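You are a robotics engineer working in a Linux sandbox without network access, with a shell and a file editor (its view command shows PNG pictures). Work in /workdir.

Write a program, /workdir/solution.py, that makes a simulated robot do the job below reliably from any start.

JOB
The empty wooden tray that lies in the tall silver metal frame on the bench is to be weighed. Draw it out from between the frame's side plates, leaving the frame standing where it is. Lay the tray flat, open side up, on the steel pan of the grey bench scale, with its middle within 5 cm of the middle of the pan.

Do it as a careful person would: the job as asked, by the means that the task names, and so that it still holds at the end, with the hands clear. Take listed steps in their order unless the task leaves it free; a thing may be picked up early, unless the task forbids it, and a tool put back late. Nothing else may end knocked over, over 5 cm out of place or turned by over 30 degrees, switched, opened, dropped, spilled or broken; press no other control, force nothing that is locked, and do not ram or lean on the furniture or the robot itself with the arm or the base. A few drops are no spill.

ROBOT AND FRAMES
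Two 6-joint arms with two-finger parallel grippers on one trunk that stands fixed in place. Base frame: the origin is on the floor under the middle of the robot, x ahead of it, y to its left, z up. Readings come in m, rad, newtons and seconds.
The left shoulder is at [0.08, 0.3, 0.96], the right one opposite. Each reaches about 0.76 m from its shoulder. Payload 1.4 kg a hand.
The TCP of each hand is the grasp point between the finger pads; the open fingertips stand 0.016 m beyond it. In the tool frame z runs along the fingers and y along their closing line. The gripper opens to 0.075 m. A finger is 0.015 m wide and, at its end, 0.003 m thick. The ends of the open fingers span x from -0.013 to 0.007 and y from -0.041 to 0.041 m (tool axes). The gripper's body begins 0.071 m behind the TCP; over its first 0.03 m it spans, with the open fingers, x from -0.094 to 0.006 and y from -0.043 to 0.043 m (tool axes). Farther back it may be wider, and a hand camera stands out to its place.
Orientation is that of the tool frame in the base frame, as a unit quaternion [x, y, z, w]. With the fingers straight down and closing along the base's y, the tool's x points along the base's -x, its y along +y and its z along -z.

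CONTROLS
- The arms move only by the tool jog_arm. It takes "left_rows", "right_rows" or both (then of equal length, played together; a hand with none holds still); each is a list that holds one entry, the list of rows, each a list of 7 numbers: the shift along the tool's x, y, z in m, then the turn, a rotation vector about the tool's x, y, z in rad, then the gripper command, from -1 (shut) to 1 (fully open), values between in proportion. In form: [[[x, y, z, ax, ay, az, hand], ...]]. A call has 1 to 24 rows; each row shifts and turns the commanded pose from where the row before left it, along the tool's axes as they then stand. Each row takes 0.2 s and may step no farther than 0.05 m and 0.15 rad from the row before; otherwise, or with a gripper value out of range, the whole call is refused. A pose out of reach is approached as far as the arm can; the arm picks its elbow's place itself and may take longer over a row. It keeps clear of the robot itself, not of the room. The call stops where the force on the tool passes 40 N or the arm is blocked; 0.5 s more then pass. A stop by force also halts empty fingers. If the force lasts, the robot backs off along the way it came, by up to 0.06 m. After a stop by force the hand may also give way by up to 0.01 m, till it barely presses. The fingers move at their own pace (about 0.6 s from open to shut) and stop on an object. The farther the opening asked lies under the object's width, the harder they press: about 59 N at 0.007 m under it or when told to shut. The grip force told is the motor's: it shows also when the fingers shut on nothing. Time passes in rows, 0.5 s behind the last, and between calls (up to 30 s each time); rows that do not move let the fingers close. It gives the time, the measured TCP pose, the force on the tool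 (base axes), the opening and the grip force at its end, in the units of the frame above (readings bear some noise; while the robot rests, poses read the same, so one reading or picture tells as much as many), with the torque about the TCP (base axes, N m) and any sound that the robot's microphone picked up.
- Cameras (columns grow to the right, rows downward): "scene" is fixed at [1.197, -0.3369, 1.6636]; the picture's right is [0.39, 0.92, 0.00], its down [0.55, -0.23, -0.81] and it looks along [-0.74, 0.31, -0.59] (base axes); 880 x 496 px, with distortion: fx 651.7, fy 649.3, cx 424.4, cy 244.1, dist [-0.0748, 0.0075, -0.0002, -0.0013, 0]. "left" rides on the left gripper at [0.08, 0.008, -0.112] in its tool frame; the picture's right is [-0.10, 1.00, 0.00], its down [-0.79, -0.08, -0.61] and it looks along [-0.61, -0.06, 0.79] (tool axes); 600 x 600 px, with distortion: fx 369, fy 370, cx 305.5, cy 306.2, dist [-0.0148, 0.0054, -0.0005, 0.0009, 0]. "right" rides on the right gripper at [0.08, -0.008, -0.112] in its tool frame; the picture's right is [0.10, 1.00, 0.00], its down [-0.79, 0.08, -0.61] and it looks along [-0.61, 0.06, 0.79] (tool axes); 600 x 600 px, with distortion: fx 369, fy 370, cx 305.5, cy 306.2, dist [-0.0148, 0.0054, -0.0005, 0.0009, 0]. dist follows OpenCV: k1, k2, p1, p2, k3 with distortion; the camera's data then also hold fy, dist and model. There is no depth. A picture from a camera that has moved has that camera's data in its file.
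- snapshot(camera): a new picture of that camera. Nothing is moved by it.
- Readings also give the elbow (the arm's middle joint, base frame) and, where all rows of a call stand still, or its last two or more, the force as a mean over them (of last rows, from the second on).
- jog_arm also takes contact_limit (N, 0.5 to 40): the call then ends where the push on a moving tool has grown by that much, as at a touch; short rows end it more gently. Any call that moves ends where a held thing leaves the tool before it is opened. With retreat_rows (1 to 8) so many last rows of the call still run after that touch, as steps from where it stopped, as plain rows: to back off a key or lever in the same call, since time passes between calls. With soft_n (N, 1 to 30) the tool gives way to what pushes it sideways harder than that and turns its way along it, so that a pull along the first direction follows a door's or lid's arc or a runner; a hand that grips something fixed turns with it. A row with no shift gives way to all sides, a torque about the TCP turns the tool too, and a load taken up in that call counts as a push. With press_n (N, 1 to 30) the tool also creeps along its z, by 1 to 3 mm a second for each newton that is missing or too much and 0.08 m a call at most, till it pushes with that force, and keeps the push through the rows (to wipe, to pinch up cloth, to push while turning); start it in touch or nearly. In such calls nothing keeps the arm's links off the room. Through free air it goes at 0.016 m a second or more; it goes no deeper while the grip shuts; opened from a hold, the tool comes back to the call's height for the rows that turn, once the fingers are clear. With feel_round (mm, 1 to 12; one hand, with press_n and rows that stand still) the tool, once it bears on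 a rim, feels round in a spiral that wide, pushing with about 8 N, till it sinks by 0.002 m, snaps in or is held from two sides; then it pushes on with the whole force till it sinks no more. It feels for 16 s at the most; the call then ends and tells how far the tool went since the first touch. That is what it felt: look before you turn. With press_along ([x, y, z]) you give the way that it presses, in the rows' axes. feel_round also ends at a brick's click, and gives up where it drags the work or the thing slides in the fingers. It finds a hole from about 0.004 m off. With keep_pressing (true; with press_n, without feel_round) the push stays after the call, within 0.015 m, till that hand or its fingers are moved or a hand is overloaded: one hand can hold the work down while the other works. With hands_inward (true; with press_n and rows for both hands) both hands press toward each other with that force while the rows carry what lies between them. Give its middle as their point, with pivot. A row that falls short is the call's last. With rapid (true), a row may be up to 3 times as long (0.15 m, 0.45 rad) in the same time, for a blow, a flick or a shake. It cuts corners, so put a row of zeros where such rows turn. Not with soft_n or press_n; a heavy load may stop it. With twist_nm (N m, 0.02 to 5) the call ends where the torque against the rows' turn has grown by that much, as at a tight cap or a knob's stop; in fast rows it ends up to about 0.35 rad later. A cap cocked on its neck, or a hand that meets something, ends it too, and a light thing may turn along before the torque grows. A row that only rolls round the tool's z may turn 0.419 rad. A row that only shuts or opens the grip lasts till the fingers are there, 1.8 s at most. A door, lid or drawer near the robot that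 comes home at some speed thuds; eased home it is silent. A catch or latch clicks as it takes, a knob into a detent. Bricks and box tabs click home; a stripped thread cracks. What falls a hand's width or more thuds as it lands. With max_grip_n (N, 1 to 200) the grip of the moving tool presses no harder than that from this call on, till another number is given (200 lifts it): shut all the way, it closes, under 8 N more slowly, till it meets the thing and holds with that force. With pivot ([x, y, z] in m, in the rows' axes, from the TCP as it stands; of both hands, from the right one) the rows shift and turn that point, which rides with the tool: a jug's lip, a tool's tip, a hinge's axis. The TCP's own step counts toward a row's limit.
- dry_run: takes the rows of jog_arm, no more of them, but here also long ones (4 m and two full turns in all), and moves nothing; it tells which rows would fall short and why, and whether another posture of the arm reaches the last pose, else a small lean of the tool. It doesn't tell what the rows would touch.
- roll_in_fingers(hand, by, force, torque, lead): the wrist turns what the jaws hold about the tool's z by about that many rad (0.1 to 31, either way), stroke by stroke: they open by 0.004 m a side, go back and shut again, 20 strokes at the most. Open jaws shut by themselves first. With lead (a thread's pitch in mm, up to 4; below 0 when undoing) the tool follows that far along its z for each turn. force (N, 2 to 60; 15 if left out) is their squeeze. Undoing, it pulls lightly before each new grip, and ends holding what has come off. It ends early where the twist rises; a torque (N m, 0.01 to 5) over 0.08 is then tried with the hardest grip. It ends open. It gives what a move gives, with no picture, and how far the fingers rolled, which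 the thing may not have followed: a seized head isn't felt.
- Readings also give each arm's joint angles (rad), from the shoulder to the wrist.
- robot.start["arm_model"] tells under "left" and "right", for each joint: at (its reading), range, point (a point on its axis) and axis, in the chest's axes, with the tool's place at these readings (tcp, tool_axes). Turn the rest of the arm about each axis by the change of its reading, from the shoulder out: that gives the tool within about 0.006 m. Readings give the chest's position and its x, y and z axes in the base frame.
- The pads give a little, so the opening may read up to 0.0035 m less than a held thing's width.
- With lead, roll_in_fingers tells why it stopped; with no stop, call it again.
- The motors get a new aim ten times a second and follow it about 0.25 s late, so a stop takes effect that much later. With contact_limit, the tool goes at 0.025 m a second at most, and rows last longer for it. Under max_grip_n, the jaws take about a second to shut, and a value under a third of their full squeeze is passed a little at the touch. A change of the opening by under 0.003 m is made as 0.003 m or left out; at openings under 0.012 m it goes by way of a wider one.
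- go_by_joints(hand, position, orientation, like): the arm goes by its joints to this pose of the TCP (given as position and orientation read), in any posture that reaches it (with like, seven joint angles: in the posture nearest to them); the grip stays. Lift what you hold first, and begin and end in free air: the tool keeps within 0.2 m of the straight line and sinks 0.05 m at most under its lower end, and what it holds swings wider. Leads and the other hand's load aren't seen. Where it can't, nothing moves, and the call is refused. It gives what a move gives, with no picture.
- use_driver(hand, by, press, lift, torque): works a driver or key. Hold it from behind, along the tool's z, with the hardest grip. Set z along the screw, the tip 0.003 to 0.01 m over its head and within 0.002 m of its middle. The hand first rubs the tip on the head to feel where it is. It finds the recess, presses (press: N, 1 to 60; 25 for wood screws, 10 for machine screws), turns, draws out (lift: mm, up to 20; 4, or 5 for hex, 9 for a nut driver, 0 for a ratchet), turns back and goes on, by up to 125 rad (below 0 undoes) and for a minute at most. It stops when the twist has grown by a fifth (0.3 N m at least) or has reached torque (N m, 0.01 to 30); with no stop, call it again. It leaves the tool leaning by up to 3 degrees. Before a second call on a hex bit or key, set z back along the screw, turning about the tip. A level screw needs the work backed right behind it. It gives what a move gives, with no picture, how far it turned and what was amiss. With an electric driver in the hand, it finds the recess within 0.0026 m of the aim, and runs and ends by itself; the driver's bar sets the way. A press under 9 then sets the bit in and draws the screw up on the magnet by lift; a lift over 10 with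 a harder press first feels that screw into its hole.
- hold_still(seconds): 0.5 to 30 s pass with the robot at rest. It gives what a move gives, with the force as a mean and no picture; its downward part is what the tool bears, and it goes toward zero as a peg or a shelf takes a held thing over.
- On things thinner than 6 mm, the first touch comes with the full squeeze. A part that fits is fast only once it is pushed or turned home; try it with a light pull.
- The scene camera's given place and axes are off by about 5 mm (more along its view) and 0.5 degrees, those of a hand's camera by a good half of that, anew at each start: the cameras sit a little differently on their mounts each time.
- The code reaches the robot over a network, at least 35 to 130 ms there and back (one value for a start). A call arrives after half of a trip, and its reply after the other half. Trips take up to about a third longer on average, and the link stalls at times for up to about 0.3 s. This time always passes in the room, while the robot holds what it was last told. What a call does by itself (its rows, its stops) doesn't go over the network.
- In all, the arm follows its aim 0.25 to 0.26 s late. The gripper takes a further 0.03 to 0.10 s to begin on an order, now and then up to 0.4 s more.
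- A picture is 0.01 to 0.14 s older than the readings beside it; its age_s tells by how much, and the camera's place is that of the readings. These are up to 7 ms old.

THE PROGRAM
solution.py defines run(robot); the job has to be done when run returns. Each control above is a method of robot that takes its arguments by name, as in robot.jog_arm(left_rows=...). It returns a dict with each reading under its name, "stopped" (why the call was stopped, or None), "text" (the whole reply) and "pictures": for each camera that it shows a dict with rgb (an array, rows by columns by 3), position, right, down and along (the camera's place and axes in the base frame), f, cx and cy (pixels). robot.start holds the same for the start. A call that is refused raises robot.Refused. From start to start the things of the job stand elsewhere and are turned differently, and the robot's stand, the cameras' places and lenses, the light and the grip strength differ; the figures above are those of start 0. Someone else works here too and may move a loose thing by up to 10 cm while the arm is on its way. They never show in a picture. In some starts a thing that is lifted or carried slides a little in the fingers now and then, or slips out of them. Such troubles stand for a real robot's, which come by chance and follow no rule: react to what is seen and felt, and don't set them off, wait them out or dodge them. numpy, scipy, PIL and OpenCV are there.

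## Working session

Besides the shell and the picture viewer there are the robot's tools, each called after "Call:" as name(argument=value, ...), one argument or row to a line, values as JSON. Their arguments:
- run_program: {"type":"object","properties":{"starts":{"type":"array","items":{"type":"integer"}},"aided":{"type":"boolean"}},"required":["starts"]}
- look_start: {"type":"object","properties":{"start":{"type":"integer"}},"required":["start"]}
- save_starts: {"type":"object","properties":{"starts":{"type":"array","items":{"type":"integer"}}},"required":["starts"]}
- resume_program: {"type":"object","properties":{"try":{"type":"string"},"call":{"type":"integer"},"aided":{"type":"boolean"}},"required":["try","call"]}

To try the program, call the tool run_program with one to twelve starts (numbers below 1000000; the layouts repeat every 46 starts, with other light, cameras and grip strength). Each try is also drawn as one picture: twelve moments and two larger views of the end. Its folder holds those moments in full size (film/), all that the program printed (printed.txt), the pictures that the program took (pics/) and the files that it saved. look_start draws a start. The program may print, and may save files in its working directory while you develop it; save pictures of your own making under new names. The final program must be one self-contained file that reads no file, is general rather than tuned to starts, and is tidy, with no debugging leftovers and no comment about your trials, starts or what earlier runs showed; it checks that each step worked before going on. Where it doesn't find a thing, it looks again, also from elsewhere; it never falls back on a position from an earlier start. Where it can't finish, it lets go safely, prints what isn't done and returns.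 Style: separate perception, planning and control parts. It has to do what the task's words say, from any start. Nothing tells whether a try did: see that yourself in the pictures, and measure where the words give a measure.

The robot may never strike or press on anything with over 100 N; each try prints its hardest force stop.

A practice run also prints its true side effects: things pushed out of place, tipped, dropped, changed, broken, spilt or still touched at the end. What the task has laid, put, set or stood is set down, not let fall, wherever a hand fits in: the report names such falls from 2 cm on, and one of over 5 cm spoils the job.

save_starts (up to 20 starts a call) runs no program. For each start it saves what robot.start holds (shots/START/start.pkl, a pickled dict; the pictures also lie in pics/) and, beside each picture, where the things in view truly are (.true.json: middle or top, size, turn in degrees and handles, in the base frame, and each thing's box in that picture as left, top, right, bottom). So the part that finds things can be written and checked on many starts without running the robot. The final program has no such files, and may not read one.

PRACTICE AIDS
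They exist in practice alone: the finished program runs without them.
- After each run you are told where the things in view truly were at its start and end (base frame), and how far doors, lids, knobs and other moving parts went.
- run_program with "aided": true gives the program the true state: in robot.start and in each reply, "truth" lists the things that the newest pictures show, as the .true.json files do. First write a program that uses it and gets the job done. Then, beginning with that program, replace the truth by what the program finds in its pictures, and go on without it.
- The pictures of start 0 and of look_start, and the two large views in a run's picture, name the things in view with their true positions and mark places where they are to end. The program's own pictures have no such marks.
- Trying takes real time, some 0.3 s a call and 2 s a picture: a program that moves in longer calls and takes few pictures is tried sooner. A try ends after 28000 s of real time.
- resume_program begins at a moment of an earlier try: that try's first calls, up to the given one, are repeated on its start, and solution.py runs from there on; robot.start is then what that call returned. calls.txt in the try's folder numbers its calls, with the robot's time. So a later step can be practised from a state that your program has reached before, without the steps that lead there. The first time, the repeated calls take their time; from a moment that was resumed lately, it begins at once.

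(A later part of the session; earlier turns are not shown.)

```bash
cd /workdir/dev; cat parts/d_ctrl.py parts/e_job.py dbg.py
```

```text
# ======================================================================================
# Control
# ======================================================================================

BRISK, CAREFUL, SLOW = 0.03, 0.02, 0.01        # m for each row
SHUT, HALF_OPEN = -1.0, -0.1
MOST_ROWS = 24
STAR = 0.03 * np.r_[np.eye(3), -np.eye(3)]     # points round a tool; the wider, the more its turn is trusted


class Setback(Exception):
    """A step did not do what it was meant to do."""


class Slip(Setback):
    """The tray, at about this place, has left the fingers that had these grips."""

    def __init__(self, place, grips):
        super().__init__(f"the tray slipped out of the {' and the '.join(grips)} hand")
        self.place, self.grips = place, grips


class Drive:
    """Plays rows on one arm, or on both together, and keeps the newest readings."""

    def __init__(self, robot):
        self.robot, self.reading = robot, robot.start

    def play(self, rows):
        for first in range(0, max(map(len, rows.values())), MOST_ROWS):
            try:
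                self.reading = self.robot.jog_arm(**{f"{side}_rows": [own[first:first + MOST_ROWS]]
                                                     for side, own in rows.items()})
            except self.robot.Refused as refusal:
                raise Setback(f"a move was refused ({refusal})") from refusal
            if self.reading["stopped"]:
                raise Setback(f"a move {self.reading['stopped']}")


class Mover:
    """Something with a `pose` in the room that its `hands` move as one body."""

    def play(self, rows):
        self.drive.play(rows)

    def step_to(self, goal, pace):
        """One straight move by what lies between the present pose and the goal."""
        here = self.pose
        mounts = {hand: inverse(here) @ hand.pose for hand in self.hands}
        distance, angle = np.max([gap_between(here @ mount, goal @ mount) for mount in mounts.values()], axis=0)
        count = int(max(distance / pace, angle / (4 * pace))) + 1
        way = subdivided([here, goal], count)
        self.play({hand.side: hand.rows_through(way @ mount) for hand, mount in mounts.items()})

    def move_to(self, goal, pace):
        """A straight move, and a second one for what the soft joints left undone."""
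        self.step_to(goal, pace)
        distance, angle = gap_between(self.pose, goal)
        if distance > 0.003 or angle > 0.02:
            self.step_to(goal, pace)

    def set_fingers(self, value):
        for hand in self.hands:
            hand.fingers = value
        self.drive.play({hand.side: hand.rows_through([hand.pose] * 5) for hand in self.hands})


class Hand(Mover):
    """One tool, allowing for what its readings are off by."""

    def __init__(self, drive, side):
        self.drive, self.side, self.hands = drive, side, [self]
        self.fingers = HALF_OPEN
        self.offset, self.twist = np.zeros(3), np.eye(3)

    @property
    def read_pose(self):
        reading = self.drive.reading
        return pose(reading[f"{self.side}_position"], Rotation.from_quat(reading[f"{self.side}_orientation"]).as_matrix())

    @property
    def pose(self):
        """The best estimate of where the tool truly is."""
        read = self.read_pose
        return pose(read[:3, 3] + self.offset, self.twist @ read[:3, :3])

    @property
    def opening(self):
        return self.drive.reading[f"{self.side}_opening"]

    def is_seen_at(self, tool):
        read = self.read_pose
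        self.offset, self.twist = tool[:3, 3] - read[:3, 3], tool[:3, :3] @ read[:3, :3].T

    def forget_sighting(self):
        self.offset, self.twist = np.zeros(3), np.eye(3)

    def rows_through(self, tools):
        reads = [pose(tool[:3, 3] - self.offset, self.twist.T @ tool[:3, :3]) for tool in tools]
        changes = [inverse(one) @ other for one, other in zip(reads, reads[1:])]
        return [[*map(float, np.r_[change[:3, 3], turn_vector(change[:3, :3])]), self.fingers] for change in changes]

    def pinch(self):
        """Shut the fingers; tells whether they hold something as thick as the tray's wall."""
        self.set_fingers(SHUT)
        return 0.001 < self.opening < TRAY_WALL + 0.002


class Load(Mover):
    """The tray while one hand or both hold it; `grips` are their poses on it by side."""

    def __init__(self, drive, all_hands):
        self.drive, self.all_hands, self.grips = drive, all_hands, {}

    @property
    def hands(self):
        return [self.all_hands[side] for side in self.grips]

    @property
    def pose(self):
        """The tray's pose that suits all hands best."""
        own = np.concatenate([apply(grip, STAR) for grip in self.grips.values()])
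        now = np.concatenate([apply(hand.pose, STAR) for hand in self.hands])
        rotation = Rotation.align_vectors(now - now.mean(axis=0), own - own.mean(axis=0))[0].as_matrix()
        return pose(now.mean(axis=0) - rotation @ own.mean(axis=0), rotation)

    @property
    def height(self):
        return np.mean([hand.pose[2, 3] for hand in self.hands])

    def check(self):
        """Raise a Slip if fingers have closed on nothing."""
        empty = [hand.side for hand in self.hands if hand.opening < 0.001]
        if empty:
            raise Slip(self.pose, {side: self.grips.pop(side) for side in empty})

    def play(self, rows):
        try:
            self.drive.play(rows)
        finally:
            self.check()

    def lower_until_borne(self, depth):
        """Go down in short steps till the hands no longer follow, then ease off again."""
        step, heights = 0.007, [self.height]
        while heights[0] - heights[-1] < depth:
            self.step_to(shifted(self.pose, (0, 0, -step)), step / 2)
            heights.append(self.height)
            if len(heights) > 3 and heights[-4] - heights[-1] < step:
                print("   borne", ((heights[0] - np.array(heights)) * 1e3).round(1))  # DEBUG
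                pressed = step * (len(heights) - 1) - (heights[0] - heights[-1])
                self.step_to(shifted(self.pose, (0, 0, pressed - step / 2)), step)
                return
        raise Setback("nothing took the tray's weight")

    def release(self):
        self.set_fingers(HALF_OPEN)
        self.grips = {}


# ======================================================================================
# The job
# ======================================================================================

ATTEMPTS = 6
FAR_SPREAD, NEAR_SPREAD = (0.012, 0.05), (0.004, 0.02)
MOVED = 0.025                  # a thing that is seen this far from its place has been moved
OFF_COURSE = 0.025             # an arm that ends a move this far from its aim was held up


class Job:
    """Look, take the tray, draw it out, carry it, lay it down, and look again till it lies right."""

    def __init__(self, robot):
        self.robot, drive = robot, Drive(robot)
        self.watch, self.planner = Watch(), Planner(robot.start)
        self.hands = {side: Hand(drive, side) for side in self.planner.arms}
        self.load = Load(drive, self.hands)
        self.shunned = []

    # ---- looking ----

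    @property
    def layout(self):
        return self.watch.layout._replace(tray=self.load.pose) if self.load.grips else self.watch.layout

    def picture(self, camera="scene"):
        return Picture(self.robot.snapshot(camera=camera)["pictures"][camera])

    def in_view(self):
        """The robot's own parts, and a held tray, as things that hide others."""
        parts = [([TRAY_BLOCK], self.load.pose, 0.008)] if self.load.grips else []
        for side, hand in self.hands.items():
            parts += [(gripper_solids(hand.opening), hand.pose, 0.008),
                      (self.planner.arms[side].solids(hand.read_pose), np.eye(4), 0.0)]
        return parts

    def survey(self):
        if not self.watch.survey(self.picture(), self.in_view()):
            raise Setback("the frame, the scale or the tray is not to be found")
        return self.layout

    def align(self, hand, layout, spread):
        """Correct the hand's place by its camera's view of the tray; tells whether that showed."""
        to_tray = inverse(layout.tray)
        around = [(FRAME, to_tray @ layout.frame)] + [(gripper_solids(0.0), grip) for grip in self.load.grips.values()]
        seen = sight_tray(self.picture(hand.side), hand.read_pose, hand.opening, to_tray @ hand.pose, spread, around)
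        if seen is not None:
            hand.is_seen_at(layout.tray @ seen)
        return seen is not None

    def scale_has_moved(self, scale):
        self.watch.find_scale(self.picture(), self.in_view())
        return gap_between(scale, self.layout.scale)[0] > MOVED

    # ---- moving an empty hand ----

    def travel(self, hand, goal):
        """Follow a planned route; where the arm is held up, plan anew from there."""
        for _ in range(3):
            tools = {side: other.pose for side, other in self.hands.items()}
            route = self.planner.empty_route(hand.side, tools, goal, self.layout)
            print("   route", round(route.least, 3))  # DEBUG
            for waypoint in route.poses:
                hand.step_to(waypoint, BRISK)
                if gap_between(hand.pose, waypoint)[0] > OFF_COURSE:
                    break
            else:
                return
        raise Setback(f"the {hand.side} arm is held up on its way")

    def rest(self, hand):
        hand.forget_sighting()
        if gap_between(hand.pose, self.planner.arms[hand.side].rest)[0] > OFF_COURSE:
            self.travel(hand, self.planner.arms[hand.side].rest)

    def leave(self, hand):
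        """Open one hand and lift it off the tray's wall."""
        self.load.grips.pop(hand.side, None)
        hand.set_fingers(HALF_OPEN)
        hand.move_to(way_clear(hand.pose), SLOW)

    # ---- the steps ----

    def approach(self, hand, grip, layout):
        self.travel(hand, way_in(layout.tray @ grip)[0])
        if not self.load.grips and max(gap_between(old, new)[0] for old, new in zip(layout, self.survey())) > MOVED:
            raise Setback("things have been moved")
        if not self.align(hand, layout, FAR_SPREAD):
            raise Setback("the hand's camera does not show the tray where it was expected")

    def take(self, hand, grip, layout):
        """Bring the fingers over the wall by sight and pinch it."""
        grasp = layout.tray @ grip
        hand.move_to(way_in(grasp)[1], CAREFUL)
        if not self.align(hand, layout, NEAR_SPREAD):
            raise Setback("the tray is no longer in front of the fingers")
        for _ in range(3):
            hand.move_to(grasp, SLOW)
            self.align(hand, layout, NEAR_SPREAD)
            distance, angle = gap_between(hand.pose, grasp)
            if distance < 0.0045 and angle < 0.03:
                break
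        if not hand.pinch():
            raise Setback("the fingers did not close on the tray's wall alone")
        self.load.grips[hand.side] = inverse(layout.tray) @ hand.pose

    def draw(self, goal):
        """Pull the tray straight along the slot, making sure that the frame stays; else push it back."""
        start, goal, frame = self.load.pose, shifted(goal, (0, 0, 0.003)), self.watch.frame
        length = gap_between(start, goal)[0]
        try:
            for drawn in np.linspace(min(0.03, length), length, int(length / 0.06) + 2):
                self.load.step_to(blend(start, goal, drawn / length), SLOW)
                self.watch.find_frame(self.picture(), self.in_view())
                print("   frame moved", ((self.watch.frame - frame)[:2, 3] * 1e3).round(1))  # DEBUG
                if np.linalg.norm((self.watch.frame - frame)[:2, 3]) > 0.015:
                    raise Setback("the frame came along with the tray")
            self.load.move_to(goal, SLOW)
            if gap_between(self.load.pose, goal)[0] > 0.01:
                raise Setback("the tray does not come out far enough")
        except Slip:
            raise
        except Setback:
            self.load.move_to(start, SLOW)
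            raise

    def carry(self):
        """Bring the tray over the pan, wherever that is by then; gives its place on the pan."""
        for _ in range(6):
            layout = self.layout
            landing = self.planner.landing(self.load.grips, layout)
            if landing is None:
                raise Setback("the pan is out of reach")
            place, leaving = landing
            route = self.planner.laden_route(self.load.grips, layout.tray, hovering(place), layout)
            print("   landing", place[:3, 3].round(3), round(yaw_of(place), 2), leaving, round(route.least, 3))  # DEBUG
            for waypoint in route.poses:
                self.load.step_to(waypoint, CAREFUL)
                print("   load", self.load.pose[:3, 3].round(3), np.degrees(turn_vector(self.load.pose[:3, :3])).round(1), "aim", waypoint[:3, 3].round(3))  # DEBUG
                if self.scale_has_moved(layout.scale) or gap_between(self.load.pose, waypoint)[0] > 2 * OFF_COURSE:
                    break
            else:
                if not leaving:
                    return self.layout.scale @ inverse(layout.scale) @ place
                self.leave(self.hands[leaving[0]])
                self.rest(self.hands[leaving[0]])
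        raise Setback("the tray does not get over the pan")

    def bring_down(self, place):
        """From hovering to just over the place where the tray is to lie."""
        self.load.step_to(hovering(place), SLOW)
        self.load.step_to(shifted(place, (0, 0, 0.018)), SLOW)

    def let_go(self, hands):
        """Open the fingers, but only once something bears what they hold, and take the hands away."""
        if self.load.grips:
            self.load.lower_until_borne(self.load.pose[2, 3] - BENCH_TOP + 0.015)
            self.watch.tray = self.load.pose
            self.load.release()
        for hand in hands:
            if gap_between(hand.pose, self.planner.arms[hand.side].rest)[0] > OFF_COURSE:
                self.leave(hand)
        for hand in hands:
            self.rest(hand)

    def transfer(self, layout):
        grips = self.planner.choose(layout, self.shunned)
        if grips is None:
            raise Setback("neither hand can take the tray and bring it to the pan")
        print("   plan", [(side, stance_of(grip).round(3)) for side, grip in grips.items()])  # DEBUG
        _, half, out, lifted = pickup_way(layout)
        try:
            for side, grip in grips.items():
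                if self.load.grips:
                    self.draw(half)
                    layout = layout._replace(tray=self.load.pose)
                self.approach(self.hands[side], grip, layout)
                self.take(self.hands[side], grip, layout)
            if draw_out(layout):
                self.draw(out)
            self.load.move_to(lifted, SLOW)
            self.bring_down(self.carry())
        except Slip as slip:
            self.watch.tray = slip.place
            raise
        except Setback:
            self.shunned.append(grips)
            raise
        finally:
            self.let_go([self.hands[side] for side in grips])

    def do(self):
        """Gives None when the tray lies on the pan, else what is amiss."""
        self.watch.survey(Picture(self.robot.start["pictures"]["scene"]), self.in_view())
        for hand in self.hands.values():
            hand.step_to(shifted(hand.pose, (-0.01, 0, max(0.0, 0.98 - hand.pose[2, 3]))), BRISK)
            self.rest(hand)
        for _ in range(ATTEMPTS):
            try:
                layout = self.survey()
                x, y, z = apply(inverse(layout.scale), layout.tray[:3, 3])
                print("   tray from pan", round(x, 3), round(y, 3), round(z, 3))  # DEBUG
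                if np.hypot(x, y) < WELL_CENTRED and z > 0:
                    return None
                self.transfer(layout)
            except Setback as setback:
                print(f"Setback: {setback}.")
        return "the tray does not lie on the middle of the pan"


def run(robot):
    amiss = Job(robot).do()
    print("Done: the tray lies on the pan." if amiss is None else f"Not done: {amiss}.")


import builtins as _b
np.set_printoptions(precision=4, suppress=True, linewidth=200)
_log = open('dbg.txt', 'w')
def print(*a):
    t = ' '.join(' '.join(map(str, a)).replace('array', '').split())
    _log.write(t + '\n'); _log.flush()
    if not (isinstance(a[0], str) and a[0][:1] in ' #'): _b.print(t)
class _Spy:
    def __init__(s, r): s.r = r; s.start = r.start; s.Refused = r.Refused; s.n = 0
    def jog_arm(s, **k):
        r = s.r.jog_arm(**k); s.n += 1; out = []
        for h in ('left', 'right'):
            if h + '_rows' in k:
                t = pose(r[h + '_position'], Rotation.from_quat(r[h + '_orientation']).as_matrix())
                out += [f"{h[0]}{len(k[h + '_rows'][0])}", stance_of(t).round(3), 'F', np.round(r[h + '_force']).astype(int), 'o', r[h + '_opening'], round(r[h + '_gripper_force'])]
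        print(f"#{s.n} t={r['time']}", *out, r['stopped'] or '', [l for l in r['text'].split('\n') if 'sound' in l or 'heard' in l or 'short' in l or 'clear of' in l] or '')
        return r
    def snapshot(s, **k):
        r = s.r.snapshot(**k); s.n += 1
        print(f"#{s.n} snap", k['camera'], *[f"{t['name'].split()[-1]} {t.get('centre', t.get('top'))} {t['yaw']} {t.get('tilt')}" for t in r.get('truth', []) if t['name'] in ('empty wooden tray',)])
        return r
    def __getattr__(s, n): return getattr(s.r, n)
_run = run
def run(robot): _run(_Spy(robot))
```

```bash
cd /workdir; ls runs | tail -15; ls runs/019_start15 runs/019_start15/pics | head -60; grep -n "" runs/019_start15/dbg.txt | sed -n 50,95p | cut -c1-230
```

```text
015_start2
015_start4
016_start23
017_start15
018_start2
019_start0
019_start1
019_start10
019_start11
019_start15
019_start19
019_start32
019_start4
019_start8
019_start9
runs/019_start15:
calls.txt
dbg.txt
film
film.png
pics
printed.txt
solution.py

runs/019_start15/pics:
000_left.json
000_left.png
000_right.json
000_right.png
000_scene.json
000_scene.png
014_scene.json
014_scene.png
020_scene.json
020_scene.png
021_right.json
021_right.png
025_right.json
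025_right.png
028_right.json
028_right.png
032_scene.json
032_scene.png
034_scene.json
034_scene.png
036_scene.json
036_scene.png
044_left.json
044_left.png
048_left.json
048_left.png
051_left.json
051_left.png
055_scene.json
055_scene.png
057_scene.json
057_scene.png
059_scene.json
059_scene.png
093_scene.json
093_scene.png
094_scene.json
094_scene.png
095_scene.json
095_scene.png
096_scene.json
096_scene.png
097_scene.json
097_scene.png
50:#29 t=65.5 r4 [ 0.411 -0.254 0.915 0.024 0.965] F [ 6 0 -1] o 0.0035 54
51:#30 snap scene tray [0.497, -0.185, 0.899] -90.0 1
52:frame moved [-0.1 0.3]
53:#31 t=67.5 r1 [ 0.411 -0.256 0.915 0.025 0.968] F [4 2 0] o 0.0035 54
54:#32 t=68.3 r1 [ 0.41 -0.255 0.915 0.023 0.968] F [1 1 0] o 0.0035 54
55:route 0.054
56:#33 t=70.1 l6 [0.292 0.366 1.053 0.658 0.562] F [ 0 2 -1] o 0.0335 0
57:#34 t=71.9 l6 [0.332 0.207 1.029 0.439 0.666] F [-1 4 -2] o 0.0335 0
58:#35 t=73.8 l6 [0.379 0.047 1.01 0.217 0.791] F [-4 6 -3] o 0.0335 0
59:#36 t=75.6 l6 [ 0.426 -0.113 0.992 -0.002 0.907] F [-1 4 0] o 0.0335 0
60:#37 snap left tray [0.496, -0.185, 0.898] -90.0 0
61:sight 0.72 156 (([-92.2, 76.5, 86.5]), ([ 4.3, -53. , -4.3]))
62:#38 t=78.0 l5 [ 0.503 -0.12 0.953 0.033 0.898] F [-8 10 -3] o 0.0335 0
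63:#39 t=78.8 l1 [ 0.507 -0.121 0.952 0.034 0.892] F [-6 7 -2] o 0.0335 0
64:#40 snap left tray [0.496, -0.185, 0.898] -90.0 0
65:sight 0.75 133 (([-10.2, 67.7, 44.5]), ([ -0.7, -52.4, 0. ]))
66:#41 t=81.0 l4 [ 0.515 -0.12 0.922 0.035 0.883] F [-7 8 1] o 0.0335 0
67:#42 t=81.8 l1 [ 0.515 -0.12 0.921 0.032 0.881] F [-1 -2 4] o 0.0335 0
68:#43 snap left tray [0.496, -0.185, 0.898] -90.0 0
69:sight 0.69 104 (([-2.1, 68.5, 12.8]), ([ -0.1, -52.4, -0.1]))
70:#44 t=84.2 l4 [ 0.515 -0.12 0.921 0.034 0.878] F [-3 2 3] o 0.0035 54
71:#45 t=85.5 l4 [ 0.49 -0.12 0.92 0.035 0.885] F [ 4 -5 6] o 0.0035 54 r4 [ 0.384 -0.254 0.914 0.031 0.974] F [ 8 1 -3] o 0.0035 54
72:#46 snap scene tray [0.471, -0.185, 0.898] -90.0 1
73:frame moved [-0. -0.1]
74:#47 t=88.1 l4 [ 0.449 -0.122 0.92 0.044 0.881] F [ 4 -9 5] o 0.0035 54 r4 [ 0.345 -0.255 0.915 0.043 0.974] F [10 2 -4] o 0.0038 54
75:#48 snap scene tray [0.431, -0.186, 0.898] -89.0 1
76:frame moved [ 0.1 -0.1]
77:#49 t=90.8 l4 [ 0.415 -0.126 0.916 0.039 0.869] F [-4 5 -1] o 0.0035 54 r4 [ 0.311 -0.258 0.914 0.038 0.962] F [ 6 1 -2] o 0.0038 54
78:#50 snap scene tray [0.397, -0.19, 0.895] -90.0 1
79:frame moved [ 0.2 -0.2]
80:#51 t=92.8 l1 [ 0.415 -0.123 0.917 0.041 0.869] F [-1 1 0] o 0.0035 54 r1 [ 0.311 -0.255 0.912 0.04 0.962] F [ 1 0 -3] o 0.0038 54
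81:#52 t=93.6 l1 [ 0.416 -0.121 0.92 0.049 0.877] F [ 2 -6 1] o 0.0035 55 r1 [ 0.313 -0.255 0.914 0.045 0.971] F [ 2 3 -1] o 0.0038 54
82:#53 t=95.4 l4 [ 0.413 -0.104 0.938 0.052 0.867] F [-1 0 -1] o 0.0035 54 r4 [ 0.321 -0.249 0.958 0.066 1.034] F [0 0 0] o 0.0 37 stopped in row 4 (right hand): the held thing left the tool; the commanded pose is now the measured
83:#54 t=96.6 l3 [ 0.412 -0.103 0.933 0.052 0.863] F [0 0 0] o 0.0035 54
84:#55 t=97.8 l3 [ 0.414 -0.106 0.929 0.053 0.873] F [ 2 -6 2] o 0.0035 54
85:#56 t=99.0 l3 [ 0.415 -0.108 0.926 0.054 0.88 ] F [-1 0 1] o 0.0035 54
86:#57 t=100.2 l3 [ 0.416 -0.111 0.923 0.055 0.889] F [ 0 -2 3] o 0.0035 54
87:#58 t=101.4 l3 [ 0.418 -0.113 0.92 0.058 0.896] F [ 0 -1 2] o 0.0035 54
88:#59 t=102.6 l3 [ 0.419 -0.115 0.916 0.061 0.902] F [0 0 3] o 0.0035 54
89:#60 t=103.8 l3 [ 0.42 -0.117 0.914 0.063 0.912] F [ 0 -2 4] o 0.0035 54
90:#61 t=105.0 l3 [ 0.423 -0.118 0.913 0.065 0.933] F [ 0 -3 6] o 0.0035 54
91:borne [ 0. 5.8 9. 11.9 15.3 18.3 21.9 24.5 25.1]
92:#62 t=106.4 l4 [ 0.419 -0.111 0.921 0.071 0.905] F [-4 7 -1] o 0.0035 54
93:#63 t=108.0 l4 [ 0.411 -0.109 0.914 0.049 0.864] F [-3 4 0] o 0.0335 0 ['heard: thud']
94:#64 t=109.6 r4 [ 0.321 -0.249 0.958 0.069 1.035] F [0 0 0] o 0.034 0
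95:#65 t=111.2 r5 [ 0.318 -0.249 0.999 0.07 1.03 ] F [ 1 -2 -3] o 0.034 0
```

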